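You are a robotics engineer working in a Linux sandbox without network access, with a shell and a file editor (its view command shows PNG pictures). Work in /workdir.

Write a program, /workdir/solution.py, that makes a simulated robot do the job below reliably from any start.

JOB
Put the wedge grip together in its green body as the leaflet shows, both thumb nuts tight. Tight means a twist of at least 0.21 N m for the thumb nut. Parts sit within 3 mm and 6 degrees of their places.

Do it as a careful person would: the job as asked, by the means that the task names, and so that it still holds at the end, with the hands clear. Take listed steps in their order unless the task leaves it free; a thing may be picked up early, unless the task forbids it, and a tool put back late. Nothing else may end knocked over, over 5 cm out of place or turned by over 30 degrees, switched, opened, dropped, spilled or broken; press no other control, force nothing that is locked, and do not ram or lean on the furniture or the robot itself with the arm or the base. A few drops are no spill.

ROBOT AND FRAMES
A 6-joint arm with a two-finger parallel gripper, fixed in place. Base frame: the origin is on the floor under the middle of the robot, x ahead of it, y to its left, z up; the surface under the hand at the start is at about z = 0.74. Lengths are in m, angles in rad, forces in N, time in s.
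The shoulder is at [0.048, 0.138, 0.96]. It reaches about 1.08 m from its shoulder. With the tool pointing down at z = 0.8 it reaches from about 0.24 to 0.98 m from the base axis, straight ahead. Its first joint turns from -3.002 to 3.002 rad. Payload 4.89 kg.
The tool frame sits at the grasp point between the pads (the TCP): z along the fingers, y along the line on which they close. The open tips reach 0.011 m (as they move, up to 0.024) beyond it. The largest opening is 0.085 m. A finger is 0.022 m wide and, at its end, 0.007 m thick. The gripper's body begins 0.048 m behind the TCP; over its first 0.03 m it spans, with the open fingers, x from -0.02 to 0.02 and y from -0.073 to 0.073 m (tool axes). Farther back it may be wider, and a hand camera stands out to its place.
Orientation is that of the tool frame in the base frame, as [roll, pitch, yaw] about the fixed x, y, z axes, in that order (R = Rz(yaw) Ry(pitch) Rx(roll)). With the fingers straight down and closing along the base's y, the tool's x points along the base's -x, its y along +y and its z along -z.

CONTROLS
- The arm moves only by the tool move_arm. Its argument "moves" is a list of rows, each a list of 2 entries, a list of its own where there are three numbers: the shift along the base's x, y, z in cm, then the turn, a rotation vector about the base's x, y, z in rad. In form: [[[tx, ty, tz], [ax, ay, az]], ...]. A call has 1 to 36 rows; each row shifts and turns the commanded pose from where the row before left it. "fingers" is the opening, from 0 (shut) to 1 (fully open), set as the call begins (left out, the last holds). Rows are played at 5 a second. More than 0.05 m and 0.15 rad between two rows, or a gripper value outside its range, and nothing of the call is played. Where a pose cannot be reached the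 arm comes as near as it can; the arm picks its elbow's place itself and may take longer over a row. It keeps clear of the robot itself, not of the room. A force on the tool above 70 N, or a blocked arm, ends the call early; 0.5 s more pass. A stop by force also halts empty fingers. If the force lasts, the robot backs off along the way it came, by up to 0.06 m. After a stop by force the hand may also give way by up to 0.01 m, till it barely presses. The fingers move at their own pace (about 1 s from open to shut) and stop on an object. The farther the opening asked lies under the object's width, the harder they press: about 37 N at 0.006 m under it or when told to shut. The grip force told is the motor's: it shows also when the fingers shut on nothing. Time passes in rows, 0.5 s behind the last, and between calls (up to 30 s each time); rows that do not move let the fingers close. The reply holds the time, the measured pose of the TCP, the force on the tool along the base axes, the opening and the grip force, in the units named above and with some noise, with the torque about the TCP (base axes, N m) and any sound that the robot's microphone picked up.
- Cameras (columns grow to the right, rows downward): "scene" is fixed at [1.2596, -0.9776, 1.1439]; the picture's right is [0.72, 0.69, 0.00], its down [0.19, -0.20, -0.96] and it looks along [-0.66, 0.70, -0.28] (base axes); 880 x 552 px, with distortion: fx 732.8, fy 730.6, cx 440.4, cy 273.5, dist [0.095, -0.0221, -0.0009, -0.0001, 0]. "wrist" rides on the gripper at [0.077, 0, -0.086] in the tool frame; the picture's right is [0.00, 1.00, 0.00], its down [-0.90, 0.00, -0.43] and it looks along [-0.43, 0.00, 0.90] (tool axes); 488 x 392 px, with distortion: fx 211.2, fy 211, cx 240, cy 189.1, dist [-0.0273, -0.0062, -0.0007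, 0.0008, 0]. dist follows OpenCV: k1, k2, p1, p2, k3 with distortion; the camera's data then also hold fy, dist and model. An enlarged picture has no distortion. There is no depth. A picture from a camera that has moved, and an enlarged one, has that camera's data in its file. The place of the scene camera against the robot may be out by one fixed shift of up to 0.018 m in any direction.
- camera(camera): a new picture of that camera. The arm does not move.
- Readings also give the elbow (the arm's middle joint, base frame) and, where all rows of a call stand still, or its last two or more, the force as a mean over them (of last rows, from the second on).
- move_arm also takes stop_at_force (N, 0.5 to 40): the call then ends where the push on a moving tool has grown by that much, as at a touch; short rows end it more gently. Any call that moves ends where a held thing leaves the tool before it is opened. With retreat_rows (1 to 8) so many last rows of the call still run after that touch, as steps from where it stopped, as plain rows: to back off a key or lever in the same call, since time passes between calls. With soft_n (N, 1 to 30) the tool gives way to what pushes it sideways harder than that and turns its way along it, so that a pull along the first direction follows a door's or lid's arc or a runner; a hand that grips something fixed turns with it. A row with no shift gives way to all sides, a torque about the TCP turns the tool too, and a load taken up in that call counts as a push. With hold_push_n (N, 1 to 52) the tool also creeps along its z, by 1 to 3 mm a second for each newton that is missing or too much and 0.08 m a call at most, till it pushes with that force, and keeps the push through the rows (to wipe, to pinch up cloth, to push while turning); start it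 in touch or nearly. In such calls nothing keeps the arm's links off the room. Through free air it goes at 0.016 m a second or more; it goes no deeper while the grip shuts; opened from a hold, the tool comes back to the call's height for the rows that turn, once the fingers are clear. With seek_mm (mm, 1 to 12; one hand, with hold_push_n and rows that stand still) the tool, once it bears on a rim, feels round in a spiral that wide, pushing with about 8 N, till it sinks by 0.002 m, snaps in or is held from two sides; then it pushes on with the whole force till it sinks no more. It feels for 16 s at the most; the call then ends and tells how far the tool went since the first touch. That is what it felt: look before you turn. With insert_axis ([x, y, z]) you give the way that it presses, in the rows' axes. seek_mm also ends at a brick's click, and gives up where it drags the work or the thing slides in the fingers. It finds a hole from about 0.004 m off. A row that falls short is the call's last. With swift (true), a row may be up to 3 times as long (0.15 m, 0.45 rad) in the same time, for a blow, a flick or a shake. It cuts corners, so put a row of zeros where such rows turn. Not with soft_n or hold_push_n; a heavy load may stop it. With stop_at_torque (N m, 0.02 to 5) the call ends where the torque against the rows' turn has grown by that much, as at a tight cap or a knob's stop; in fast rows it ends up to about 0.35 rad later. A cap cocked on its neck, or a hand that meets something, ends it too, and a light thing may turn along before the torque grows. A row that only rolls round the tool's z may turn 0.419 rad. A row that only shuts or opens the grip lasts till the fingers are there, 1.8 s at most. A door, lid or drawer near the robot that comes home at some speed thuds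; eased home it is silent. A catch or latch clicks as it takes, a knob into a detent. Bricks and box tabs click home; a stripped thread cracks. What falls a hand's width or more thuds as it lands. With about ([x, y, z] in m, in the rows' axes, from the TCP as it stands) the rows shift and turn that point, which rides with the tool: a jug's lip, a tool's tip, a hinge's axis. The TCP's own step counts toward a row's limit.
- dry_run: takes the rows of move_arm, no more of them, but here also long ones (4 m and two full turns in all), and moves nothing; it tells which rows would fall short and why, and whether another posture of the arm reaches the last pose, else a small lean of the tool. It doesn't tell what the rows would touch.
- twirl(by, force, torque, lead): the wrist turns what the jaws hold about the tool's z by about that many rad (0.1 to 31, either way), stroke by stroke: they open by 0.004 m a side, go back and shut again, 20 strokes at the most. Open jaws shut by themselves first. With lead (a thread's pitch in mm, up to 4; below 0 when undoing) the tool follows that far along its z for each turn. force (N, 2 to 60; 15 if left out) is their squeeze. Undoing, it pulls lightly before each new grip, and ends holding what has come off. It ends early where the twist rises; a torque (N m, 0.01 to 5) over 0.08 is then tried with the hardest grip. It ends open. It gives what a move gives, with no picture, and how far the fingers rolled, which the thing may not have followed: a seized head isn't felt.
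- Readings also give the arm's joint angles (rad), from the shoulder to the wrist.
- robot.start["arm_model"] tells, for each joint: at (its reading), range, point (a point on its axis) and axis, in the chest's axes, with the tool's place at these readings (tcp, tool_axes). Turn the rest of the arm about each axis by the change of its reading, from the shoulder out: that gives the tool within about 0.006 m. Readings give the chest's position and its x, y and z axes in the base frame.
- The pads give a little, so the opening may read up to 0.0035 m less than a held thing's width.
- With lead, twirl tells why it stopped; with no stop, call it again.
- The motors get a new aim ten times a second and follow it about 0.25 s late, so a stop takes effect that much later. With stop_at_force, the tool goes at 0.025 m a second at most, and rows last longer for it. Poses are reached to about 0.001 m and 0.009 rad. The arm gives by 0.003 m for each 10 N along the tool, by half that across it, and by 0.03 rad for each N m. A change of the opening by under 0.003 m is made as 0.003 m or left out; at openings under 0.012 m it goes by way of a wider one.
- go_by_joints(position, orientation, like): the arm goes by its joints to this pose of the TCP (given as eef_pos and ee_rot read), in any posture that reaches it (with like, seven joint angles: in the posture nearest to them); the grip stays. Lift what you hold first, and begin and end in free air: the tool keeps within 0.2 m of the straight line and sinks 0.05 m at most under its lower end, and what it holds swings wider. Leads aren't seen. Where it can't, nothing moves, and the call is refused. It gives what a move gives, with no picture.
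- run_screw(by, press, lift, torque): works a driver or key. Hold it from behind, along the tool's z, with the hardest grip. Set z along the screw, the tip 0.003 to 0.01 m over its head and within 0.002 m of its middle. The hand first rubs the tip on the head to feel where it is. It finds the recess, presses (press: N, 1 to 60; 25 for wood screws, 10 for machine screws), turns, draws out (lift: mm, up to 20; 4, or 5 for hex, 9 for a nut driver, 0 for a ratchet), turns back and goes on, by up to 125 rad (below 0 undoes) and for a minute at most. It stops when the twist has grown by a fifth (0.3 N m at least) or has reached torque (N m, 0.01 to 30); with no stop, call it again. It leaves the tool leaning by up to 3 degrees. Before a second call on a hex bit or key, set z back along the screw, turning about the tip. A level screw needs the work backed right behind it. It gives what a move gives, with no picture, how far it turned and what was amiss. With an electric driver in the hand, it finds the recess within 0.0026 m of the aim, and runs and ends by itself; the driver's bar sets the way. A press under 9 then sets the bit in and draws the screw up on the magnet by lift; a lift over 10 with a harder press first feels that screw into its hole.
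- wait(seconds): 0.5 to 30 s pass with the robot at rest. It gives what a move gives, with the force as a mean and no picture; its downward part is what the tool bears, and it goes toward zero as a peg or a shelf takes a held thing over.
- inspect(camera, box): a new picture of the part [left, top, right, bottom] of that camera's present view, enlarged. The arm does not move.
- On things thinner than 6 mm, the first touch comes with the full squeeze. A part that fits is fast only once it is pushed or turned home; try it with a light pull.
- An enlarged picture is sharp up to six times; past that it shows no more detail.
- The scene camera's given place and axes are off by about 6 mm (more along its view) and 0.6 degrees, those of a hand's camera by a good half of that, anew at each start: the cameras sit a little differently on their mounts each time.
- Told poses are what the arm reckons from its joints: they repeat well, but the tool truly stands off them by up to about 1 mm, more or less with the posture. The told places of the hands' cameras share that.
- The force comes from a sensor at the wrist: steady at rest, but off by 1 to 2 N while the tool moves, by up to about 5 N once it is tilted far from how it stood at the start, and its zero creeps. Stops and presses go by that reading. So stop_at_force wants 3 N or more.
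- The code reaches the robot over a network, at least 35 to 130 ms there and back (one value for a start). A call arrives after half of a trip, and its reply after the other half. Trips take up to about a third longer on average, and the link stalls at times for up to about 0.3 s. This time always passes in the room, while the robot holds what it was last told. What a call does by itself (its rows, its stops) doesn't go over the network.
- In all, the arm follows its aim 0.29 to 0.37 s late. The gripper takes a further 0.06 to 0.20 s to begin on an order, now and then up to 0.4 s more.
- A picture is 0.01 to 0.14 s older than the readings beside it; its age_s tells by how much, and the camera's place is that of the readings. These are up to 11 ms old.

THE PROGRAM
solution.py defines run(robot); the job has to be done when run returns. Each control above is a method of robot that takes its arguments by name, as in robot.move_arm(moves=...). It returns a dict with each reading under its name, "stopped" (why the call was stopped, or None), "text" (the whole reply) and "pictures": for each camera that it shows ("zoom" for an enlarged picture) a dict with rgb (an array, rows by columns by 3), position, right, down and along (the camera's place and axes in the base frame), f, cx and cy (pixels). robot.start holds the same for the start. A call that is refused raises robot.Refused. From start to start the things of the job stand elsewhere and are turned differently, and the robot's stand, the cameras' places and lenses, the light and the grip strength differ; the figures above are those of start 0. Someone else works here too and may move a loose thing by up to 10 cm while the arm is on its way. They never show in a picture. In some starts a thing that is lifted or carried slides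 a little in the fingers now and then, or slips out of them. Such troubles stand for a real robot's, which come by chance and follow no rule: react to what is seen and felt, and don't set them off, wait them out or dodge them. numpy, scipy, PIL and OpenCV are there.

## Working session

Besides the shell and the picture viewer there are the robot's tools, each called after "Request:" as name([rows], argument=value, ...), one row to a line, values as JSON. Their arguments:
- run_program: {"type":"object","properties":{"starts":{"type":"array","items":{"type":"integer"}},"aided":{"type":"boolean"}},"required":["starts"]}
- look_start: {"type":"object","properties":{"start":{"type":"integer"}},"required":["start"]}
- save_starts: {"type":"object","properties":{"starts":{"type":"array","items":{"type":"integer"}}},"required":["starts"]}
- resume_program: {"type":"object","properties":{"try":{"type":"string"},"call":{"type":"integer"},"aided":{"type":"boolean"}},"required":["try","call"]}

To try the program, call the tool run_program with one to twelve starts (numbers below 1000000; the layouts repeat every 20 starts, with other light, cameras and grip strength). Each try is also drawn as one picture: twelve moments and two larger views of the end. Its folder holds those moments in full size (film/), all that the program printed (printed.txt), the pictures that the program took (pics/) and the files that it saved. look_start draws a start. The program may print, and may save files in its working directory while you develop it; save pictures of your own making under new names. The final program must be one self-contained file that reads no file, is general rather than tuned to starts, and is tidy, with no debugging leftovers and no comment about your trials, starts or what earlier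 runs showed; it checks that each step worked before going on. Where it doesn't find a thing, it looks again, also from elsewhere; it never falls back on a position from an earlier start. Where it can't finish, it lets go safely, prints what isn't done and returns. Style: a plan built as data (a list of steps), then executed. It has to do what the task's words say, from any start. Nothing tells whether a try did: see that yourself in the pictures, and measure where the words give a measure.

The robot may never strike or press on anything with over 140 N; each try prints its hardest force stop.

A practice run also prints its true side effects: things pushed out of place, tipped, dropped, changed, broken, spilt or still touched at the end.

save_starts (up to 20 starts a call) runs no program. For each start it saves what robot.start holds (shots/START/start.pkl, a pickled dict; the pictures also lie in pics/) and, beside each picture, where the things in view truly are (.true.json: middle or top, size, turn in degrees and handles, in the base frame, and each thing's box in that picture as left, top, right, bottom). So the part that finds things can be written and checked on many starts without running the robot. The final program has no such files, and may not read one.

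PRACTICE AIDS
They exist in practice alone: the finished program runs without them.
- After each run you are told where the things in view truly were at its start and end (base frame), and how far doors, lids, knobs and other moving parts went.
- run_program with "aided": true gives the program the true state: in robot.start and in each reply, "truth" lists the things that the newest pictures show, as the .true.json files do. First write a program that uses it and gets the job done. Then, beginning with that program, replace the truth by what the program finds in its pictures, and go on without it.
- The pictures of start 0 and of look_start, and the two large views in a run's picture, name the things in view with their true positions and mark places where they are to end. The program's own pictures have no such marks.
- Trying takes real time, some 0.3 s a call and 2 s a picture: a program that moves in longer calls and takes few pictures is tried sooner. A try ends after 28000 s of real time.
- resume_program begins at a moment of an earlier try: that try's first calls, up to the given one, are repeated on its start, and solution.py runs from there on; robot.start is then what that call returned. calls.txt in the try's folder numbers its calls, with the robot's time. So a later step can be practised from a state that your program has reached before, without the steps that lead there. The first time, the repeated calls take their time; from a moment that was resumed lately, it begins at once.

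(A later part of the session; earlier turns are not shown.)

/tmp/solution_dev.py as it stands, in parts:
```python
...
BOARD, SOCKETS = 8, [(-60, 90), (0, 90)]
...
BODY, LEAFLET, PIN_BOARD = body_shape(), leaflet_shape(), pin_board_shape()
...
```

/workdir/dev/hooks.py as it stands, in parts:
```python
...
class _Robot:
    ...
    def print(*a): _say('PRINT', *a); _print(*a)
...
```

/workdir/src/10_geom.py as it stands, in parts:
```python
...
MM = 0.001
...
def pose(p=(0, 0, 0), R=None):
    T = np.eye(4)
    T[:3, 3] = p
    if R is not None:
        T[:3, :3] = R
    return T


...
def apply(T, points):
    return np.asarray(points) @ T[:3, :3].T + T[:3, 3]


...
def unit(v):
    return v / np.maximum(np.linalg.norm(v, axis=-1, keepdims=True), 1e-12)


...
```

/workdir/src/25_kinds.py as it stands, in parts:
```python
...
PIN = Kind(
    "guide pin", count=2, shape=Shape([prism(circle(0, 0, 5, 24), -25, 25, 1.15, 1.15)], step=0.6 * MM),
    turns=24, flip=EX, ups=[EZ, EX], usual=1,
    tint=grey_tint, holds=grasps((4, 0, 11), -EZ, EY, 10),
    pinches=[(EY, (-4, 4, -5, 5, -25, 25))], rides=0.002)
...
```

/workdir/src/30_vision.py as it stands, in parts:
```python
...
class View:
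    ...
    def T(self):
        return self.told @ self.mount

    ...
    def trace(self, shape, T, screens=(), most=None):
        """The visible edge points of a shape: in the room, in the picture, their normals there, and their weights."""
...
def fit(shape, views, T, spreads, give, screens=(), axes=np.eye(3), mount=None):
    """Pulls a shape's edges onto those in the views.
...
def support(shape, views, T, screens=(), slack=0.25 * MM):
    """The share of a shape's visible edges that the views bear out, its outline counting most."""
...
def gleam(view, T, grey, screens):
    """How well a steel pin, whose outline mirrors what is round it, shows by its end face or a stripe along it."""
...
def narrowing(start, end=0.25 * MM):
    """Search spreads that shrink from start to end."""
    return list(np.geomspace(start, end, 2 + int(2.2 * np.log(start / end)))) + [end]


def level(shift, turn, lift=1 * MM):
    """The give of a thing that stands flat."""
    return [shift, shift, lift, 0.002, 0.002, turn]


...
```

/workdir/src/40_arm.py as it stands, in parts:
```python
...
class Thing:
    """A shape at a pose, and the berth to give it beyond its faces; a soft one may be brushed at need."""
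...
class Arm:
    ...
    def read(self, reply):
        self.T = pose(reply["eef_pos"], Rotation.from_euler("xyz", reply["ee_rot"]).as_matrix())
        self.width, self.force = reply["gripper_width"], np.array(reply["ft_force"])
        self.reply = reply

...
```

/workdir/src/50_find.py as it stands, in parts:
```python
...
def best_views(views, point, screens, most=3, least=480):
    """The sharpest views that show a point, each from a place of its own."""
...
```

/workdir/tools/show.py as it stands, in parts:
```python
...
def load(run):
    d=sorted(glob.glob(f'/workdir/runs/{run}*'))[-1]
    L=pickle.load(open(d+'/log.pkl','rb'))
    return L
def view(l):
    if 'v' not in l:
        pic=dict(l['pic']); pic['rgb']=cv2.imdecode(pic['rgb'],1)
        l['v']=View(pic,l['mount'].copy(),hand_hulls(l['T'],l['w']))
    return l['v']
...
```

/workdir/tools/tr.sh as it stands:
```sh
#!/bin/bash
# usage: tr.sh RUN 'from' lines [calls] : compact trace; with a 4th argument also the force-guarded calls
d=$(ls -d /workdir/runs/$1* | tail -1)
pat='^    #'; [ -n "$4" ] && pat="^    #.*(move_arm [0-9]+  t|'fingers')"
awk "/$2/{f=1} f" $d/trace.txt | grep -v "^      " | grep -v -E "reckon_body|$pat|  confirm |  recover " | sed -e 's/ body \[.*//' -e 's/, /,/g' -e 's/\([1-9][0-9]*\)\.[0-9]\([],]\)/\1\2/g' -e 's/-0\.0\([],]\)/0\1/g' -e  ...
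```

Request:
run_program(starts=[3001,3003,3004,3007,3009,3012,3013,3014,3017,3018,3005,3016])

```text
start 3001: the program ran to its end; ended at 833 s after 314 calls; force stops 0; side effects: none; picture: runs/039_start3001/film.png
truly, at the start (base frame, m): pusher block middle [0.774, -0.042, 0.757], turned -31.0 degrees; jaw carrier middle [0.887, 0.086, 0.765], turned -38.0 degrees; toothed jaw middle [0.868, 0.017, 0.767], turned -162.0 degrees; jaw carrier middle [0.9, 0.237, 0.765], turned -8.0 degrees; toothed jaw middle [0.823, 0.053, 0.767], turned -99.0 degrees; guide pin middle [0.463, 0.385, 0.773], turned 135.0 degrees; keeper plate middle [0.578, 0.514, 0.76], turned -45.0 degrees; guide pin middle [0.421, 0.428, 0.773], turned 135.0 degrees; keeper plate middle [0.525, 0.462, 0.76], turned 135.0 degrees; thumb nut middle [0.512, 0.567, 0.758], turned 161.0 degrees; thumb nut middle [0.428, 0.52, 0.758], turned 135.0 degrees; wedge grip leaflet middle [0.47, 0.138, 0.873], turned 136.0 degrees
truly, at the end (base frame, m): pusher block middle [0.65, 0.296, 0.773], turned -45.0 degrees; jaw carrier middle [0.704, 0.3, 0.773], turned -45.0 degrees; toothed jaw middle [0.669, 0.335, 0.779], turned 135.0 degrees; jaw carrier middle [0.654, 0.35, 0.773], turned 135.0 degrees; toothed jaw middle [0.689, 0.315, 0.779], turned -45.0 degrees; guide pin middle [0.701, 0.303, 0.781], turned 65.0 degrees; keeper plate middle [0.721, 0.284, 0.793], turned -45.0 degrees; guide pin middle [0.656, 0.348, 0.781], turned 55.0 degrees; keeper plate middle [0.637, 0.368, 0.793], turned 135.0 degrees; thumb nut middle [0.624, 0.381, 0.806], turned 131.0 degrees; thumb nut middle [0.734, 0.27, 0.806], turned 41.0 degrees; grip body middle [0.671,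 0.318, 0.774], turned 135.0 degrees; wedge grip leaflet middle [0.47, 0.138, 0.873], turned 136.0 degrees; jaw board middle [0.849, 0.131, 0.744], turned 142.0 degrees; pin board middle [0.484, 0.492, 0.754], turned 135.0 degrees
the wedge grip is together

start 3003: the program ran to its end; ended at 939 s after 370 calls; force stops 0; side effects: none; picture: runs/039_start3003/film.png
truly, at the start (base frame, m): pusher block middle [0.688, 0.196, 0.765], turned 124.0 degrees; jaw carrier middle [0.786, 0.118, 0.765], turned -56.0 degrees; toothed jaw middle [0.576, 0.206, 0.759], turned -139.0 degrees; jaw carrier middle [0.942, 0.172, 0.759], turned 47.0 degrees; toothed jaw middle [0.798, 0.223, 0.767], turned -75.0 degrees; guide pin middle [0.357, 0.421, 0.773], turned 135.0 degrees; keeper plate middle [0.471, 0.55, 0.76], turned -45.0 degrees; guide pin middle [0.315, 0.463, 0.773], turned 135.0 degrees; keeper plate middle [0.419, 0.497, 0.76], turned 135.0 degrees; thumb nut middle [0.394, 0.605, 0.758], turned 116.0 degrees; thumb nut middle [0.329, 0.567, 0.758], turned 91.0 degrees; wedge grip leaflet middle [0.371, 0.171, 0.873], turned 134.0 degrees; pin board middle [0.378, 0.527, 0.754], turned 135.0 degrees; blue t-shirt middle [0.18, 0.652, 0.79], its own corners (two of the hem, then the upper outer ends) [[0.219, 0.555, 0.746], [0.21, 0.589, 0.745], [0.277, 0.612, 0.774], [0.266, 0.604, 0.748]], the middle of its top edge [0.155, 0.707, 0.825], 12% lying open; grip body middle [0.565, 0.353, 0.774], turned 135.0 degrees; laundry tub middle [0.182, 0.66, 0.78], turned 135.0 degrees
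truly, at the end (base frame, m): pusher block middle [0.544, 0.332, 0.773], turned 135.0 degrees; jaw carrier middle [0.598, 0.336, 0.773], turned -45.0 degrees; toothed jaw middle [0.583, 0.35, 0.779], turned -45.0 degrees; jaw carrier middle [0.548, 0.386, 0.773], turned 135.0 degrees; toothed jaw middle [0.563, 0.371, 0.779], turned 134.0 degrees; guide pin middle [0.596, 0.338, 0.781], turned 45.0 degrees; keeper plate middle [0.614, 0.319, 0.793], turned -45.0 degrees; guide pin middle [0.551, 0.384, 0.781], turned 39.0 degrees; keeper plate middle [0.531, 0.402, 0.793], turned 135.0 degrees; thumb nut middle [0.518, 0.416, 0.806], turned 56.0 degrees; thumb nut middle [0.628, 0.306, 0.806], turned -34.0 degrees; grip body middle [0.565, 0.353, 0.774], turned 135.0 degrees; wedge grip leaflet middle [0.371, 0.171, 0.873], turned 134.0 degrees; pin board middle [0.378, 0.527, 0.754], turned 135.0 degrees; jaw board middle [0.764, 0.173, 0.744], turned 124.0 degrees
pusher block: the pusher block has left the fingers
right jaw carrier: there is no clear way to the jaw carrier
the wedge grip is together

start 3004: the program ran to its end; ended at 1030 s after 430 calls; force stops 0; side effects: none; picture: runs/039_start3004/film.png
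truly, at the start (base frame, m): pusher block middle [0.618, 0.222, 0.757], turned 116.0 degrees; jaw carrier middle [0.842, 0.117, 0.765], turned -45.0 degrees; toothed jaw middle [0.872, 0.028, 0.759], turned 26.0 degrees; jaw carrier middle [0.859, 0.241, 0.765], turned 108.0 degrees; toothed jaw middle [0.607, -0.041, 0.759], turned 53.0 degrees; guide pin middle [0.428, 0.421, 0.773], turned 135.0 degrees; keeper plate middle [0.542, 0.55, 0.76], turned -45.0 degrees; guide pin middle [0.385, 0.463, 0.773], turned 135.0 degrees; keeper plate middle [0.49, 0.497, 0.76], turned 135.0 degrees; thumb nut middle [0.44, 0.613, 0.758], turned 17.0 degrees; thumb nut middle [0.392, 0.555, 0.758], turned 135.0 degrees; wedge grip leaflet middle [0.443, 0.168, 0.873], turned 133.0 degrees; jaw board middle [0.81, 0.166, 0.744], turned 135.0 degrees; grip body middle [0.636, 0.353, 0.774], turned 135.0 degrees
truly, at the end (base frame, m): pusher block middle [0.614, 0.332, 0.773], turned 135.0 degrees; jaw carrier middle [0.668, 0.336, 0.773], turned -45.0 degrees; toothed jaw middle [0.633, 0.371, 0.779], turned 135.0 degrees; jaw carrier middle [0.619, 0.386, 0.773], turned 135.0 degrees; toothed jaw middle [0.654, 0.351, 0.779], turned -46.0 degrees; guide pin middle [0.667, 0.338, 0.781], turned 58.0 degrees; keeper plate middle [0.685, 0.319, 0.793], turned -45.0 degrees; guide pin middle [0.621, 0.384, 0.781], turned 52.0 degrees; keeper plate middle [0.602, 0.403, 0.793], turned 135.0 degrees; thumb nut middle [0.699, 0.306, 0.806], turned -126.0 degrees; thumb nut middle [0.588, 0.416, 0.806], turned 126.0 degrees; grip body middle [0.636, 0.353, 0.774], turned 135.0 degrees; wedge grip leaflet middle [0.443, 0.168, 0.873], turned 133.0 degrees; pin board middle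 [0.449, 0.527, 0.754], turned 135.0 degrees; jaw board middle [0.81, 0.166, 0.744], turned 135.0 degrees
left guide pin: the guide pin was not where it had been seen
left guide pin: the guide pin was not where it had been seen
right thumb nut: the thumb nut was not where it had been seen
the wedge grip is together

start 3007: the program ran to its end; ended at 1032 s after 410 calls; force stops 0; side effects: none; picture: runs/039_start3007/film.png
truly, at the start (base frame, m): pusher block middle [0.478, -0.302, 0.765], turned 75.0 degrees; jaw carrier middle [0.566, -0.413, 0.765], turned -93.0 degrees; toothed jaw middle [0.76, -0.322, 0.759], turned 83.0 degrees; jaw carrier middle [0.652, -0.334, 0.765], turned -32.0 degrees; toothed jaw middle [0.628, -0.502, 0.759], turned 129.0 degrees; guide pin middle [0.499, 0.1, 0.773], turned 88.0 degrees; keeper plate middle [0.671, 0.103, 0.76], turned -92.0 degrees; guide pin middle [0.502, 0.16, 0.773], turned 88.0 degrees; keeper plate middle [0.597, 0.106, 0.76], turned 88.0 degrees; thumb nut middle [0.653, 0.179, 0.758], turned 56.0 degrees; thumb nut middle [0.588, 0.234, 0.758], turned -11.0 degrees; wedge grip leaflet middle [0.365, -0.135, 0.873], turned 88.0 degrees; jaw board middle [0.58, -0.356, 0.744], turned 87.0 degrees; grip body middle [0.599, -0.1, 0.774], turned 90.0 degrees
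truly, at the end (base frame, m): pusher block middle [0.569, -0.1, 0.773], turned -90.0 degrees; jaw carrier middle [0.61, -0.135, 0.773], turned -90.0 degrees; toothed jaw middle [0.61, -0.115, 0.779], turned -90.0 degrees; jaw carrier middle [0.61, -0.065, 0.773], turned 90.0 degrees; toothed jaw middle [0.61, -0.086, 0.779], turned 90.0 degrees; guide pin middle [0.61, -0.132, 0.781], turned -4.0 degrees; keeper plate middle [0.61, -0.159, 0.793], turned -90.0 degrees; guide pin middle [0.61, -0.068, 0.781], turned -3.0 degrees; keeper plate middle [0.61, -0.041, 0.793], turned 90.0 degrees; thumb nut middle [0.61, -0.022, 0.806], turned -10.0 degrees; thumb nut middle [0.61, -0.178, 0.806], turned -164.0 degrees; grip body middle [0.599, -0.1, 0.774], turned 90.0 degrees; wedge grip leaflet middle [0.365, -0.135, 0.873], turned 88.0 degrees; pin board middle [0.592, 0.156, 0.754], turned 88.0 degrees; jaw board middle [0.58, -0.356, 0.744], turned 87.0 degrees
left jaw carrier: the arm was stopped on its way (stopped in row 5: the held thing left the tool; the commanded pose is now the measured one)
right keeper plate: the arm was stopped on its way (stopped in row 7: the held thing left the tool; the commanded pose is now the measured one)
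the wedge grip is together

start 3009: the program ran to its end; ended at 923 s after 355 calls; force stops 0; side effects: none; picture: runs/039_start3009/film.png
truly, at the start (base frame, m): pusher block middle [0.747, 0.222, 0.765], turned -107.0 degrees; jaw carrier middle [0.877, 0.152, 0.765], turned -45.0 degrees; toothed jaw middle [0.924, 0.28, 0.767], turned -162.0 degrees; jaw carrier middle [0.936, 0.052, 0.757], turned -166.0 degrees; toothed jaw middle [0.802, 0.123, 0.767], turned 71.0 degrees; guide pin middle [0.463, 0.456, 0.773], turned 135.0 degrees; keeper plate middle [0.578, 0.585, 0.76], turned -45.0 degrees; guide pin middle [0.421, 0.499, 0.773], turned 135.0 degrees; keeper plate middle [0.525, 0.532, 0.76], turned 135.0 degrees; thumb nut middle [0.491, 0.654, 0.758], turned 135.0 degrees; thumb nut middle [0.428, 0.59, 0.758], turned 135.0 degrees; blue t-shirt middle [0.286, 0.688, 0.79], its own corners (two of the hem, then the upper outer ends) [[0.325, 0.59, 0.746], [0.316, 0.624, 0.745], [0.383, 0.648, 0.774], [0.372, 0.639, 0.748]], the middle of its top edge [0.262, 0.742, 0.825], 12% lying open; laundry tub middle [0.288, 0.695, 0.78], turned 135.0 degrees; pin board middle [0.484, 0.562, 0.754], turned 135.0 degrees
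truly, at the end (base frame, m): pusher block middle [0.65, 0.368, 0.773], turned 135.0 degrees; jaw carrier middle [0.704, 0.372, 0.773], turned -45.0 degrees; toothed jaw middle [0.689, 0.387, 0.779], turned -45.0 degrees; jaw carrier middle [0.654, 0.421, 0.773], turned 135.0 degrees; toothed jaw middle [0.669, 0.406, 0.779], turned 135.0 degrees; guide pin middle [0.702, 0.374, 0.781], turned 46.0 degrees; keeper plate middle [0.721, 0.355, 0.793], turned -45.0 degrees; guide pin middle [0.656, 0.419, 0.781], turned 48.0 degrees; keeper plate middle [0.637, 0.438, 0.793], turned 135.0 degrees; thumb nut middle [0.734, 0.341, 0.806], turned 54.0 degrees; thumb nut middle [0.624, 0.451, 0.806], turned 28.0 degrees; grip body middle [0.671, 0.389, 0.774], turned 135.0 degrees; wedge grip leaflet middle [0.483, 0.209, 0.873], turned 133.0 degrees; pin board middle [0.484, 0.562, 0.754], turned 135.0 degrees; jaw board middle [0.845, 0.202, 0.744], turned 135.0 degrees
left thumb nut: the fingers shut to 0.000 m on the thumb nut
left thumb nut: the thumb nut was not where it had been seen
the wedge grip is together

start 3012: the program ran to its end; ended at 847 s after 314 calls; force stops 0; side effects: none; picture: runs/039_start3012/film.png
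truly, at the start (base frame, m): pusher block middle [0.633, 0.11, 0.765], turned -35.0 degrees; jaw carrier middle [0.771, 0.117, 0.765], turned -45.0 degrees; toothed jaw middle [0.853, 0.291, 0.759], turned 77.0 degrees; jaw carrier middle [0.806, 0.207, 0.765], turned 93.0 degrees; toothed jaw middle [0.935, 0.179, 0.759], turned 10.0 degrees; guide pin middle [0.357, 0.421, 0.773], turned 135.0 degrees; keeper plate middle [0.471, 0.55, 0.76], turned -45.0 degrees; guide pin middle [0.315, 0.463, 0.773], turned 135.0 degrees; keeper plate middle [0.419, 0.497, 0.76], turned 135.0 degrees; thumb nut middle [0.385, 0.619, 0.758], turned 135.0 degrees; thumb nut middle [0.327, 0.587, 0.758], turned -56.0 degrees; wedge grip leaflet middle [0.374, 0.17, 0.873], turned 136.0 degrees; grip body middle [0.565, 0.353, 0.774], turned 135.0 degrees; pin board middle [0.378, 0.527, 0.754], turned 135.0 degrees
truly, at the end (base frame, m): pusher block middle [0.544, 0.331, 0.773], turned -45.0 degrees; jaw carrier middle [0.598, 0.336, 0.773], turned -45.0 degrees; toothed jaw middle [0.563, 0.371, 0.779], turned 135.0 degrees; jaw carrier middle [0.548, 0.386, 0.773], turned 135.0 degrees; toothed jaw middle [0.584, 0.351, 0.779], turned -45.0 degrees; guide pin middle [0.596, 0.339, 0.781], turned 45.0 degrees; keeper plate middle [0.615, 0.319, 0.793], turned -45.0 degrees; guide pin middle [0.55, 0.383, 0.781], turned 44.0 degrees; keeper plate middle [0.531, 0.403, 0.793], turned 135.0 degrees; thumb nut middle [0.517, 0.416, 0.806], turned 36.0 degrees; thumb nut middle [0.628, 0.306, 0.806], turned -177.0 degrees; grip body middle [0.565, 0.353, 0.774], turned 135.0 degrees; wedge grip leaflet middle [0.374, 0.17, 0.873], turned 136.0 degrees; jaw board middle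 [0.739, 0.166, 0.744], turned 135.0 degrees; pin board middle [0.378, 0.527, 0.754], turned 135.0 degrees
the wedge grip is together

start 3013: the program ran to its end; ended at 1078 s after 436 calls; force stops 0; side effects: none; picture: runs/039_start3013/film.png
truly, at the start (base frame, m): pusher block middle [0.871, 0.231, 0.765], turned -22.0 degrees; jaw carrier middle [0.807, 0.152, 0.765], turned -45.0 degrees; toothed jaw middle [0.588, -0.022, 0.759], turned 179.0 degrees; jaw carrier middle [0.725, 0.234, 0.765], turned 135.0 degrees; toothed jaw middle [0.822, 0.038, 0.759], turned -2.0 degrees; guide pin middle [0.392, 0.456, 0.773], turned 135.0 degrees; keeper plate middle [0.507, 0.585, 0.76], turned -45.0 degrees; guide pin middle [0.35, 0.499, 0.773], turned 135.0 degrees; keeper plate middle [0.455, 0.532, 0.76], turned 135.0 degrees; thumb nut middle [0.382, 0.635, 0.758], turned -96.0 degrees; thumb nut middle [0.357, 0.59, 0.758], turned 135.0 degrees; wedge grip leaflet middle [0.422, 0.198, 0.873], turned 135.0 degrees; grip body middle [0.601, 0.389, 0.774], turned 135.0 degrees; jaw board middle [0.774, 0.202, 0.744], turned 135.0 degrees; pin board middle [0.414, 0.562, 0.754], turned 135.0 degrees
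truly, at the end (base frame, m): pusher block middle [0.579, 0.367, 0.773], turned -45.0 degrees; jaw carrier middle [0.633, 0.372, 0.773], turned -45.0 degrees; toothed jaw middle [0.598, 0.407, 0.779], turned 135.0 degrees; jaw carrier middle [0.584, 0.421, 0.773], turned 135.0 degrees; toothed jaw middle [0.619, 0.386, 0.779], turned -46.0 degrees; guide pin middle [0.586, 0.419, 0.781], turned 44.0 degrees; keeper plate middle [0.65, 0.355, 0.793], turned -45.0 degrees; guide pin middle [0.631, 0.374, 0.781], turned 54.0 degrees; keeper plate middle [0.566, 0.438, 0.793], turned 135.0 degrees; thumb nut middle [0.663, 0.341, 0.806], turned -80.0 degrees; thumb nut middle [0.553, 0.451, 0.806], turned 65.0 degrees; grip body middle [0.601, 0.389, 0.774], turned 135.0 degrees; wedge grip leaflet middle [0.422, 0.198, 0.873], turned 135.0 degrees; pin board middle [0.414, 0.562, 0.754], turned 135.0 degrees; jaw board middle [0.774, 0.202, 0.744], turned 135.0 degrees
right toothed jaw: the arm was stopped on its way (stopped in row 4: the held thing left the tool; the commanded pose is now the measured one)
right toothed jaw: the arm was stopped on its way (stopped in row 6: the held thing left the tool; the commanded pose is now the measured one)
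right keeper plate: the keeper plate has left the fingers
the wedge grip is together

start 3014: the program ran to its end; ended at 1078 s after 451 calls; force stops 0; side effects: none; picture: runs/039_start3014/film.png
truly, at the start (base frame, m): pusher block middle [0.711, 0.132, 0.765], turned 141.0 degrees; jaw carrier middle [0.842, 0.117, 0.765], turned -45.0 degrees; toothed jaw middle [0.614, 0.204, 0.759], turned -49.0 degrees; jaw carrier middle [0.945, 0.066, 0.757], turned 112.0 degrees; toothed jaw middle [0.787, 0.07, 0.767], turned 90.0 degrees; guide pin middle [0.428, 0.421, 0.773], turned 135.0 degrees; keeper plate middle [0.542, 0.55, 0.76], turned -45.0 degrees; guide pin middle [0.385, 0.463, 0.773], turned 135.0 degrees; keeper plate middle [0.49, 0.497, 0.76], turned 135.0 degrees; thumb nut middle [0.469, 0.607, 0.758], turned 93.0 degrees; thumb nut middle [0.392, 0.555, 0.758], turned 135.0 degrees; wedge grip leaflet middle [0.449, 0.154, 0.873], turned 134.0 degrees; grip body middle [0.636, 0.353, 0.774], turned 135.0 degrees; jaw board middle [0.81, 0.166, 0.744], turned 135.0 degrees
truly, at the end (base frame, m): pusher block middle [0.614, 0.332, 0.773], turned 135.0 degrees; jaw carrier middle [0.668, 0.336, 0.773], turned -45.0 degrees; toothed jaw middle [0.653, 0.351, 0.779], turned -45.0 degrees; jaw carrier middle [0.619, 0.386, 0.773], turned 135.0 degrees; toothed jaw middle [0.634, 0.372, 0.779], turned 135.0 degrees; guide pin middle [0.666, 0.338, 0.781], turned 59.0 degrees; keeper plate middle [0.685, 0.319, 0.793], turned -45.0 degrees; guide pin middle [0.621, 0.384, 0.781], turned 44.0 degrees; keeper plate middle [0.602, 0.403, 0.793], turned 135.0 degrees; thumb nut middle [0.699, 0.306, 0.806],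 turned -170.0 degrees; thumb nut middle [0.588, 0.416, 0.806], turned 36.0 degrees; grip body middle [0.636, 0.353, 0.774], turned 135.0 degrees; wedge grip leaflet middle [0.449, 0.154, 0.873], turned 134.0 degrees; pin board middle [0.449, 0.527, 0.754], turned 135.0 degrees; jaw board middle [0.81, 0.166, 0.744], turned 135.0 degrees
left jaw carrier: the jaw carrier has shifted too far in the fingers
right thumb nut: the thumb nut has left the fingers
right thumb nut: the arm was stopped on its way (stopped in row 5: the held thing left the tool; the commanded pose is now the measured one)
left thumb nut: the thumb nut has left the fingers
the wedge grip is together

start 3017: the program ran to its end; ended at 937 s after 338 calls; force stops 0; side effects: none; picture: runs/039_start3017/film.png
truly, at the start (base frame, m): pusher block middle [0.704, 0.114, 0.763], turned -174.0 degrees; jaw carrier middle [0.808, 0.191, 0.765], turned -36.0 degrees; toothed jaw middle [0.85, 0.116, 0.748], turned 92.0 degrees; jaw carrier middle [0.856, 0.249, 0.765], turned 60.0 degrees; toothed jaw middle [0.641, 0.241, 0.765], turned -121.0 degrees; guide pin middle [0.357, 0.492, 0.773], turned 135.0 degrees; keeper plate middle [0.471, 0.62, 0.76], turned -45.0 degrees; guide pin middle [0.315, 0.534, 0.773], turned 135.0 degrees; keeper plate middle [0.419, 0.568, 0.76], turned 135.0 degrees; thumb nut middle [0.385, 0.69, 0.758], turned 135.0 degrees; thumb nut middle [0.322, 0.626, 0.758], turned 135.0 degrees; wedge grip leaflet middle [0.39, 0.24, 0.873], turned 135.0 degrees
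truly, at the end (base frame, m): pusher block middle [0.544, 0.403, 0.773], turned 135.0 degrees; jaw carrier middle [0.598, 0.407, 0.773], turned -46.0 degrees; toothed jaw middle [0.584, 0.421, 0.779], turned -46.0 degrees; jaw carrier middle [0.549, 0.456, 0.773], turned 135.0 degrees; toothed jaw middle [0.564, 0.442, 0.779], turned 136.0 degrees; guide pin middle [0.551, 0.455, 0.781], turned 41.0 degrees; keeper plate middle [0.531, 0.473, 0.793], turned 135.0 degrees; guide pin middle [0.596, 0.409, 0.781], turned 31.0 degrees; keeper plate middle [0.615, 0.389, 0.793], turned -45.0 degrees; thumb nut middle [0.518, 0.487, 0.806], turned 58.0 degrees; thumb nut middle [0.628, 0.376, 0.806], turned 28.0 degrees; grip body middle [0.565, 0.424, 0.774], turned 135.0 degrees; wedge grip leaflet middle [0.39, 0.24, 0.873], turned 135.0 degrees; pin board middle [0.378, 0.598, 0.754], turned 135.0 degrees; jaw board middle [0.768, 0.234, 0.744], turned 144.0 degrees
the wedge grip is together

start 3018: the program ran to its end; ended at 920 s after 360 calls; force stops 0; side effects: none; picture: runs/039_start3018/film.png
truly, at the start (base frame, m): pusher block middle [0.713, 0.158, 0.765], turned 5.0 degrees; jaw carrier middle [0.843, 0.075, 0.765], turned -55.0 degrees; toothed jaw middle [0.79, 0.031, 0.767], turned -68.0 degrees; jaw carrier middle [0.635, -0.075, 0.757], turned -14.0 degrees; toothed jaw middle [0.927, 0.098, 0.767], turned 4.0 degrees; guide pin middle [0.381, 0.374, 0.773], turned 133.0 degrees; keeper plate middle [0.5, 0.499, 0.76], turned -47.0 degrees; guide pin middle [0.34, 0.419, 0.773], turned 133.0 degrees; keeper plate middle [0.446, 0.448, 0.76], turned 133.0 degrees; thumb nut middle [0.417, 0.571, 0.758], turned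 133.0 degrees; thumb nut middle [0.341, 0.527, 0.758], turned -78.0 degrees; blue t-shirt middle [0.216, 0.617, 0.79], its own corners (two of the hem, then the upper outer ends) [[0.254, 0.519, 0.746], [0.245, 0.553, 0.745], [0.312, 0.577, 0.774], [0.302, 0.569, 0.748]], the middle of its top edge [0.191, 0.671, 0.825], 12% lying open; laundry tub middle [0.217, 0.624, 0.78], turned 135.0 degrees; pin board middle [0.406, 0.48, 0.754], turned 133.0 degrees
truly, at the end (base frame, m): pusher block middle [0.579, 0.296, 0.773], turned -45.0 degrees; jaw carrier middle [0.633, 0.301, 0.773], turned -45.0 degrees; toothed jaw middle [0.599, 0.336, 0.779], turned 135.0 degrees; jaw carrier middle [0.584, 0.35, 0.773], turned 135.0 degrees; toothed jaw middle [0.619, 0.315, 0.779], turned -45.0 degrees; guide pin middle [0.586, 0.348, 0.781], turned 57.0 degrees; keeper plate middle [0.65, 0.284, 0.793], turned -45.0 degrees; guide pin middle [0.631, 0.302, 0.781], turned 42.0 degrees; keeper plate middle [0.567, 0.367, 0.793], turned 135.0 degrees; thumb nut middle [0.553, 0.381, 0.806], turned 119.0 degrees; thumb nut middle [0.663, 0.27, 0.806], turned 142.0 degrees; grip body middle [0.601, 0.318, 0.774], turned 135.0 degrees; wedge grip leaflet middle [0.404, 0.13, 0.873], turned 134.0 degrees; pin board middle [0.406, 0.48, 0.754], turned 133.0 degrees; jaw board middle [0.819, 0.129, 0.744], turned 125.0 degrees
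right thumb nut: the fingers shut to 0.000 m on the thumb nut
right thumb nut: the thumb nut was not where it had been seen
the wedge grip is together

start 3005: the program ran to its end; ended at 990 s after 369 calls; force stops 0; side effects: none; picture: runs/039_start3005/film.png
truly, at the start (base frame, m): pusher block middle [0.86, 0.3, 0.765], turned -149.0 degrees; jaw carrier middle [0.842, 0.188, 0.765], turned -45.0 degrees; toothed jaw middle [1.024, 0.297, 0.759], turned 165.0 degrees; jaw carrier middle [0.936, 0.381, 0.757], turned 113.0 degrees; toothed jaw middle [0.702, 0.101, 0.759], turned -135.0 degrees; guide pin middle [0.428, 0.492, 0.773], turned 135.0 degrees; keeper plate middle [0.542, 0.62, 0.76], turned -45.0 degrees; guide pin middle [0.385, 0.534, 0.773], turned 135.0 degrees; keeper plate middle [0.49, 0.568, 0.76], turned 135.0 degrees; thumb nut middle [0.416, 0.675, 0.758], turned 60.0 degrees; thumb nut middle [0.392, 0.626, 0.758], turned 135.0 degrees; wedge grip leaflet middle [0.469, 0.229, 0.873], turned 133.0 degrees; pin board middle [0.449, 0.598, 0.754], turned 135.0 degrees; grip body middle [0.636, 0.424, 0.774], turned 135.0 degrees; blue t-shirt middle [0.251, 0.723, 0.79], its own corners (two of the hem, then the upper outer ends) [[0.289, 0.626, 0.746], [0.28, 0.659, 0.745], [0.347, 0.683, 0.774], [0.337, 0.675, 0.748]], the middle of its top edge [0.226, 0.777, 0.825], 12% lying open
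truly, at the end (base frame, m): pusher block middle [0.614, 0.402, 0.773], turned 135.0 degrees; jaw carrier middle [0.669, 0.407, 0.773], turned -45.0 degrees; toothed jaw middle [0.654, 0.422, 0.779], turned -45.0 degrees; jaw carrier middle [0.619, 0.457, 0.773], turned 135.0 degrees; toothed jaw middle [0.634, 0.442, 0.779], turned 135.0 degrees; guide pin middle [0.622, 0.454, 0.781], turned 49.0 degrees; keeper plate middle [0.685, 0.39, 0.793], turned -45.0 degrees; guide pin middle [0.666, 0.409, 0.781], turned 45.0 degrees; keeper plate middle [0.602, 0.473, 0.793], turned 135.0 degrees; thumb nut middle [0.699, 0.376, 0.806], turned -90.0 degrees; thumb nut middle [0.588, 0.487, 0.806], turned 66.0 degrees; grip body middle [0.636, 0.424, 0.774], turned 135.0 degrees; wedge grip leaflet middle [0.469, 0.229, 0.873], turned 133.0 degrees; jaw board middle [0.81, 0.237, 0.744], turned 135.0 degrees; pin board middle [0.449, 0.598, 0.754], turned 135.0 degrees
the wedge grip is together

start 3016: the program ran to its end; ended at 930 s after 359 calls; force stops 0; side effects: none; picture: runs/039_start3016/film.png
truly, at the start (base frame, m): pusher block middle [0.688, 0.2, 0.757], turned 127.0 degrees; jaw carrier middle [0.927, 0.113, 0.765], turned -41.0 degrees; toothed jaw middle [1.002, 0.027, 0.759], turned -72.0 degrees; jaw carrier middle [1.03, 0.157, 0.763], turned -139.0 degrees; toothed jaw middle [0.895, 0.027, 0.767], turned -126.0 degrees; guide pin middle [0.517, 0.44, 0.773], turned 135.0 degrees; keeper plate middle [0.632, 0.568, 0.76], turned -45.0 degrees; guide pin middle [0.475, 0.482, 0.773], turned 135.0 degrees; keeper plate middle [0.58, 0.516, 0.76], turned 135.0 degrees; thumb nut middle [0.541, 0.65, 0.758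], turned 171.0 degrees; thumb nut middle [0.492, 0.608, 0.758], turned -23.0 degrees; wedge grip leaflet middle [0.517, 0.158, 0.873], turned 136.0 degrees; pin board middle [0.539, 0.546, 0.754], turned 135.0 degrees; blue t-shirt middle [0.322, 0.652, 0.79], its own corners (two of the hem, then the upper outer ends) [[0.36, 0.555, 0.746], [0.351, 0.589, 0.745], [0.418, 0.612, 0.774], [0.408, 0.604, 0.748]], the middle of its top edge [0.297, 0.707, 0.825], 12% lying open; grip body middle [0.707, 0.353, 0.774], turned 135.0 degrees; laundry tub middle [0.323, 0.66, 0.78], turned 135.0 degrees
truly, at the end (base frame, m): pusher block middle [0.685, 0.332, 0.773], turned 135.0 degrees; jaw carrier middle [0.739, 0.336, 0.773], turned -45.0 degrees; toothed jaw middle [0.725, 0.351, 0.779], turned -45.0 degrees; jaw carrier middle [0.69, 0.385, 0.773], turned 135.0 degrees; toothed jaw middle [0.704, 0.371, 0.779], turned 135.0 degrees; guide pin middle [0.692, 0.383, 0.781], turned 61.0 degrees; keeper plate middle [0.756, 0.319, 0.793], turned -45.0 degrees; guide pin middle [0.737, 0.338, 0.781], turned 60.0 degrees; keeper plate middle [0.673, 0.403, 0.793], turned 135.0 degrees; thumb nut middle [0.659, 0.416, 0.806], turned 148.0 degrees; thumb nut middle [0.769, 0.306, 0.806], turned -144.0 degrees; grip body middle [0.707, 0.353, 0.774], turned 135.0 degrees; wedge grip leaflet middle [0.515, 0.163, 0.873], turned 136.0 degrees; pin board middle [0.539, 0.545, 0.754], turned 135.0 degrees; jaw board middle [0.891, 0.16, 0.744], turned 139.0 degrees
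the wedge grip is together
```

```bash
cd /workdir; grep -c "push_home" runs/039*/trace.txt | tr '\n' ' ' | sed 's/runs.039_start//g; s/.trace.txt//g'; echo; grep -h "HOME . False" runs/039*/trace.txt | head; tools/tr.sh 039_start3004 'STEP left guide pin' 32 | grep -v HOME
```

```text
3001:0 3003:0 3004:0 3005:0 3007:0 3009:0 3012:0 3013:0 3014:0 3016:0 3017:0 3018:0 
STEP left guide pin # 198
  choose [0.9s #200] cost 0.32 seats True w 10 open 24 rel 18 pick [430,423,808][-180,0,-149] end [669,335,816][180,-0.2,135]
  examine [2.0s #202] False guide pin [426,421,772][0,0.0,1] views [95] [0.23] 
  search_on [11.1s #222] pics 110
  search_on [15.7s #230] pics 114
  search_on [10.5s #238] pics 118
  survey [16.3s #262] pics 136
  search [58.4s #262] pics 136
  reach_round TROUBLE the guide pin was not where it had been seen
PRINT left guide pin: the guide pin was not where it had been seen
  choose [0.9s #264] cost 0.33 seats True w 10 open 24 rel 18 pick [430,422,801][-172,-6,-135] end [669,335,816][180,-0.2,135]
  examine [1.7s #266] False guide pin [428,413,767][-10,-0.9,0.0] views [137] [0.33] 
  search [4.2s #278] pics 148
  reach_round TROUBLE the guide pin was not where it had been seen
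PRINT left guide pin: the guide pin was not where it had been seen
  choose [0.8s #280] cost 0.32 seats True w 10 open 24 rel 18 pick [430,423,807][180,0.0,-149] end [668,336,816][-180,-0.2,135]
  examine [1.4s #282] True guide pin [431,417,771][175,-22,-38] views [149] [0.6] 
  choose [0.8s #282] cost 0.36 seats True w 10 open 24 rel 18 pick [424,430,803][-157,-4,-129] end [668,336,816][-180,-0.2,135]
  examine [0.2s #285] True guide pin [427,421,772][0.0,0.0,1] views [149,150] [0.38,0.83] 
  choose [0.8s #285] cost 0.32 seats True w 10 open 24 rel 18 pick [430,423,807][180,0,-148] end [668,336,816][-180,-0.2,135]
  examine [0.1s #287] True guide pin [427,421,772][0,0.0,2] views [149,150,151] [0.38,0.83,0.86] 
  reach_round [3.8s #289] cost 0.32 seats True w 10 open 24 rel 18 pick [430,423,807][-180,0,-147] end [668,336,816][-180,-0.2,135]
  look_at_grip [0.3s #295] grip [4,0.4,34][-179,-0.3,-180] views [153,154] [0.74,0.82] 
  look_at_grip [0.3s #299] grip [4,0.2,34][-179,-0.3,180] views [156,157] [0.79,0.8] 
  insert [1.1s #301] height -0.1
  SEAT left guide pin off [-0.6,-0.6,0.0] deg 0.1 views [158,159] 
```

```bash
cd /workdir && export OMP_NUM_THREADS=1 && python tools/show.py 039_start3004 95 137 149 150 >/dev/null 2>&1; cat tools/show.py | head -30; cat tools/replay.py
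```

```text
# usage: show.py RUN id id ...   -> /tmp/v.png : pictures of a try with the fits drawn in
exec(open('/workdir/tools/lib.py').read())
KN={k.name:k for k in KINDS}
def load(run):
    d=sorted(glob.glob(f'/workdir/runs/{run}*'))[-1]
    L=pickle.load(open(d+'/log.pkl','rb'))
    return L
def view(l):
    if 'v' not in l:
        pic=dict(l['pic']); pic['rgb']=cv2.imdecode(pic['rgb'],1)
        l['v']=View(pic,l['mount'].copy(),hand_hulls(l['T'],l['w']))
    return l['v']
def items_of(L,i,room=False):
    l=L[i]; it=[(KN[n].shape,T) for n,T in l.get('fits',[])[-1:]]
    if room or not it:
        r=next((m['room'] for m in L[i:] if 'room' in m),None)
        if r:
            it+=[(BODY,r['body'])]+[(KN[n].shape,T) for n,T,s in r['parts']]
            if r['leaflet'] is not None: it.append((LEAFLET,r['leaflet']))
            it+=[({-1:JAW_BOARD,1:PIN_BOARD}[k],T) for k,T in r['boards'].items()]
    return it
if __name__=='__main__':
    L=load(sys.argv[1]); ims=[]
    for a in sys.argv[2:]:
        i=int(a.rstrip('rn')); v=view(L[i])
        im=draw(v,[] if a.endswith('n') else items_of(L,i,a.endswith('r')),1,label=f"{i} {L[i]['cam']} {L[i]['tag']}")
        ims.append(im)
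    n=len(ims); cols=1 if n==1 else 2 if n<=4 else 3; W=1000 if n==1 else 700 if n<=4 else 520; H=int(W*0.8)
    out=np.zeros((H*((n+cols-1)//cols),W*cols,3),np.uint8)
    for j,im in enumerate(ims):
# builds a Room from a try's log, for offline work
exec(open('/workdir/tools/show.py').read().split("if __name__")[0])
class FakeRobot:
    def __init__(s,start): s.start=start
def start_of(run):
    d=sorted(glob.glob(f'/workdir/runs/{run}*'))[-1]; n=int(d.split('start')[-1].split('_')[0])%20
    return pickle.load(open(f'/workdir/shots/{n}/start.pkl','rb'))
def room_at(run,i=None):
    L=load(run); st=start_of(run); rb=FakeRobot(st); arm=Arm(rb); eyes=Eyes(rb,arm); room=Room(arm,eyes)
    if i is None: i=next(j for j,l in enumerate(L) if 'room' in l)
    r=next(m['room'] for m in L[i:] if 'room' in m)
    room.body=Thing(BODY,r['body']); arm.table=r['table']; room.grey=r['grey']
    if r['leaflet'] is not None: room.leaflet=Thing(LEAFLET,r['leaflet'],.001)
    room.boards={k:Thing({-1:JAW_BOARD,1:PIN_BOARD}[k],T,.0005) for k,T in r['boards'].items()}
    if 'tub' in r['clutter']: room.clutter.update(tub=Thing(TUB,r['clutter']['tub'],.005),washing=Thing(WASHING,r['clutter']['tub'],soft=True))
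    for n,T,s in r['parts']:
        p=Part(KN[n],T,.002*(s is None)); p.seat=s; room.parts.append(p)
    wm=[l['mount'] for l in L[:i+1] if l['cam']=='wrist'][-1]; eyes.mounts['wrist'][:]=wm
    for l in L[:i+1]:
        if l['cam']=='wrist': l['mount']=wm
    return L,room,i
def crop(v,shape,T,label='',size=260):
    m=apply(T,shape.middle); c=v.project(m); r=max(shape.radius*1.6*v.scale(m),20); k=size/(2*r)
    im=cv2.warpAffine(v.rgb[...,::-1],np.array([[k,0,size/2-k*c[0]],[0,k,size/2-k*c[1]]]),(size,size),flags=cv2.INTER_CUBIC)
    for u in v.trace(shape,T,v.hand)[1][::3]: cv2.circle(im,tuple(np.int32(((u-c)*k+size/2)*16)),8,(0,0,255),-1,cv2.LINE_AA,4)
    cv2.putText(im,label,(3,14),0,0.45,(0,255,255),1); return im
def sheet(ims,cols=5):
    ims=ims+[ims[0]*0]*(-len(ims)%cols); cv2.imwrite('/tmp/v.png',np.vstack([np.hstack(ims[i:i+cols]) for i in range(0,len(ims),cols)]))
```

View /tmp/v.png

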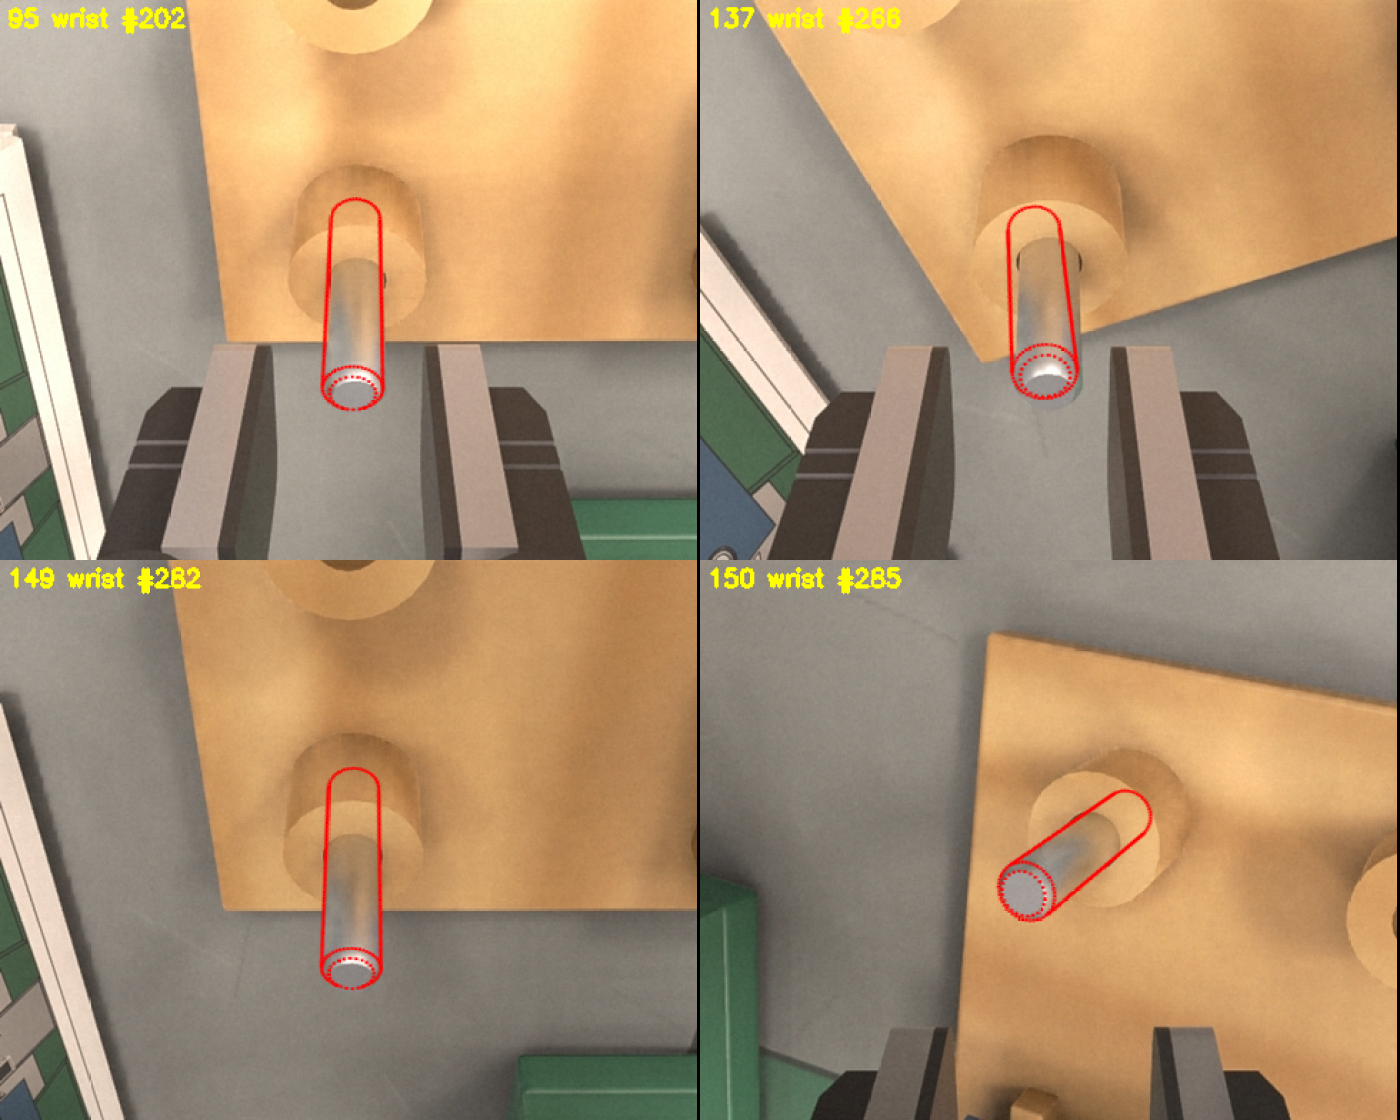

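```bash
cd /workdir && export OMP_NUM_THREADS=1 && cat > /tmp/p1.py <<'E'
exec(open('/workdir/tools/replay.py').read())
import re
rows=[]
for d in sorted(glob.glob('/workdir/runs/03[3459]*')):
    run=os.path.basename(d)
    if not os.path.exists(d+'/log.pkl'): continue
    tr=open(d+'/trace.txt').read()
    ex=[(m[1],eval(m[2])[-1]) for m in re.finditer(r'examine \S+ \S+ (\w+) guide pin \S.*? views (\[.*?\])',tr)]
    L=load(run); out=[]
    for ok,i in ex:
        r=L[i]['room']; v=view(L[i]); T=L[i]['fits'][-1][1]
        if 1 not in r['boards']: continue
        Bd=r['boards'][1]; socks=apply(Bd,np.c_[SOCKETS,[BOARD+25]*2]*MM); s=socks[np.linalg.norm(socks-T[:3,3],axis=1).argmin()]
        if np.linalg.norm(s-T[:3,3])>0.015: continue
        sc=Thing(PIN_BOARD,Bd).hulls+Thing(BODY,r['body']).hulls
        U=fit(PIN.shape,[v],pose(s),narrowing(2*MM),level(0.002,0.02,0.1*MM),sc)
        out.append(f"{support(PIN.shape,[v],U,sc,0.4*MM):.2f}/{gleam(v,U,r['grey'],sc):.2f}/{np.linalg.norm(U[:3,3]-s)*1e3:.1f}"+('' if ok=='True' else 'F'))
    print(run[-4:],*out)
E
python /tmp/p1.py 2>&1 | tail -40
```

```text
t120 0.79/0.89/0.4 0.73/0.89/0.5 0.84/0.76/1.7 0.73/0.89/0.6 0.80/0.88/0.6 0.76/0.89/0.6
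t121 0.80/0.89/0.3 0.78/0.80/1.5 0.81/0.89/0.6 0.82/0.77/0.9 0.70/0.89/0.4
t122 0.79/0.89/0.8 0.82/0.89/0.3 0.72/0.89/0.5 0.75/0.89/0.5
t123 0.84/0.89/0.3 0.77/0.89/0.4 0.81/0.88/0.8 0.80/0.89/0.8
t124 0.82/0.87/1.4 0.82/0.89/0.8 0.72/0.85/0.9 0.82/0.89/0.5
t126 0.82/0.89/0.2 0.81/0.87/0.8 0.85/0.89/0.9 0.76/0.89/0.4
t127 0.82/0.89/0.2 0.80/0.88/0.8 0.82/0.86/0.9 0.85/0.86/0.8
t128 0.84/0.88/1.6 0.82/0.89/0.9 0.81/0.81/2.2 0.80/0.89/0.4
t129 0.78/0.89/0.5 0.84/0.89/1.0 0.72/0.85/0.8 0.81/0.78/1.0 0.80/0.89/0.5
t130 0.75/0.89/0.6 0.74/0.89/1.2 0.69/0.81/1.0 0.74/0.89/0.6 0.77/0.87/1.7 0.82/0.89/0.8
t131 0.80/0.89/0.9 0.74/0.86/0.7 0.76/0.89/0.8 0.80/0.89/0.7 0.79/0.89/1.0
t132 0.84/0.85/1.5 0.79/0.89/0.3 0.84/0.89/1.2 0.85/0.89/0.6
t133 0.82/0.89/1.2 0.83/0.89/1.1 0.82/0.89/1.2 0.81/0.89/1.1
t134 0.80/0.81/1.9 0.74/0.89/0.6 0.83/0.83/1.1 0.73/0.83/0.3
t135 0.78/0.89/1.4 0.73/0.89/1.2 0.77/0.89/0.4 0.74/0.80/1.1 0.79/0.87/1.1 0.78/0.89/0.4
t136 0.76/0.89/1.1 0.80/0.89/0.3 0.79/0.89/0.6 0.76/0.88/0.2
t137 0.80/0.67/0.8 0.85/0.89/1.0 0.84/0.83/0.6 0.82/0.86/1.0
t138 0.83/0.89/0.6 0.82/0.87/0.7 0.78/0.89/1.1 0.82/0.84/1.3 0.79/0.89/0.7
t139 0.70/0.85/0.3 0.67/0.87/1.0 0.85/0.80/1.0 0.78/0.89/1.0
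t125 0.77/0.85/0.6 0.82/0.89/0.2 0.80/0.59/0.4 0.83/0.89/0.3
3001 0.83/0.81/1.4 0.80/0.89/0.4 0.76/0.80/2.1 0.84/0.89/0.5
3003 0.75/0.89/0.5 0.77/0.89/0.6 0.84/0.89/1.5 0.74/0.89/1.2 0.78/0.77/0.3 0.83/0.89/1.0
3004 0.80/0.85/1.1 0.81/0.89/0.3 0.71/0.28/1.7F 0.79/0.25/1.2F 0.66/0.31/1.6 0.82/0.84/0.5 0.83/0.89/0.6
3005 0.79/0.89/0.6 0.76/0.86/0.6 0.81/0.89/0.3 0.76/0.87/0.7 0.71/0.89/0.2
3007 0.83/0.83/0.6 0.81/0.89/0.6 0.85/0.68/1.1 0.85/0.88/0.5
3009 0.83/0.89/0.3 0.76/0.86/0.5 0.83/0.83/1.4 0.78/0.89/0.5
3012 0.81/0.89/0.5 0.77/0.89/0.7 0.84/0.89/0.5 0.83/0.89/0.5
3013 0.79/0.89/0.3 0.77/0.89/0.3 0.78/0.86/0.8 0.79/0.89/1.0 0.79/0.81/1.6 0.70/0.89/0.8 0.76/0.89/1.0
3014 0.77/0.83/1.1 0.81/0.87/1.2 0.68/0.38/1.5 0.73/0.44/2.3 0.74/0.53/1.8 0.81/0.89/0.9
3016 0.84/0.89/0.9 0.82/0.89/0.5 0.84/0.89/1.1 0.82/0.89/0.9
3017 0.76/0.89/0.6 0.80/0.84/0.7 0.82/0.89/1.3 0.76/0.85/1.3 0.77/0.89/0.7
3018 0.82/0.79/1.4 0.79/0.89/0.6 0.82/0.87/0.5 0.77/0.84/0.7
```

```bash
cd /workdir && export OMP_NUM_THREADS=1 && cat > /tmp/p2.py <<'E'
exec(open('/workdir/tools/replay.py').read())
res=[]
for d in sorted(glob.glob('/workdir/runs/03[34589]*')):
    run=os.path.basename(d)
    if not os.path.exists(d+'/log.pkl'): continue
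    L=load(run); r=None
    for i,l in enumerate(L):
        r=l.get('room',r)
        if r is None or l['cam']!='wrist' or 1 not in r['boards']: continue
        pins=[(T,s) for n,T,s in r['parts'] if n=='guide pin']
        if sum(s is not None for T,s in pins)<2: continue
        Bd=r['boards'][1]; v=view(l)
        sc=Thing(PIN_BOARD,Bd).hulls+Thing(BODY,r['body']).hulls
        for s in apply(Bd,np.c_[SOCKETS,[BOARD+25]*2]*MM):
            if not best_views([v],s,Thing(BODY,r['body']).hulls): continue
            U=fit(PIN.shape,[v],pose(s),narrowing(2*MM),level(0.002,0.02,0.1*MM),sc)
            res.append((round(support(PIN.shape,[v],U,sc,0.4*MM),2),round(gleam(v,U,r['grey'],sc),2),round(np.linalg.norm(U[:3,3]-s)*1e3,1),round(np.degrees(np.arccos(unit(v.eye-s)[2]))),run[-4:],i))
        l.pop('v')
res.sort(reverse=True); print(len(res)); [print(*x) for x in res[:14]]; print(np.percentile([x[0] for x in res],[50,90]))
E
python /tmp/p2.py 2>&1 | tail -20
```

```text
94
0.37 0.0 1.2 13 t131 209
0.35 0.0 0.6 35 t122 160
0.35 0.0 0.5 2 3004 188
0.33 0.34 0.8 34 3018 132
0.32 0.0 0.6 35 t122 156
0.31 0.0 0.8 17 t122 151
0.31 0.0 0.8 13 t131 213
0.31 0.0 0.4 15 t135 155
0.31 0.0 0.2 2 t125 182
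0.29 0.0 1.5 29 3013 142
0.28 0.18 0.7 71 3014 181
0.28 0.0 0.8 15 t135 159
0.28 0.0 0.8 15 t135 158
0.27 0.0 1.4 56 t123 148
[0.185 0.287]
```

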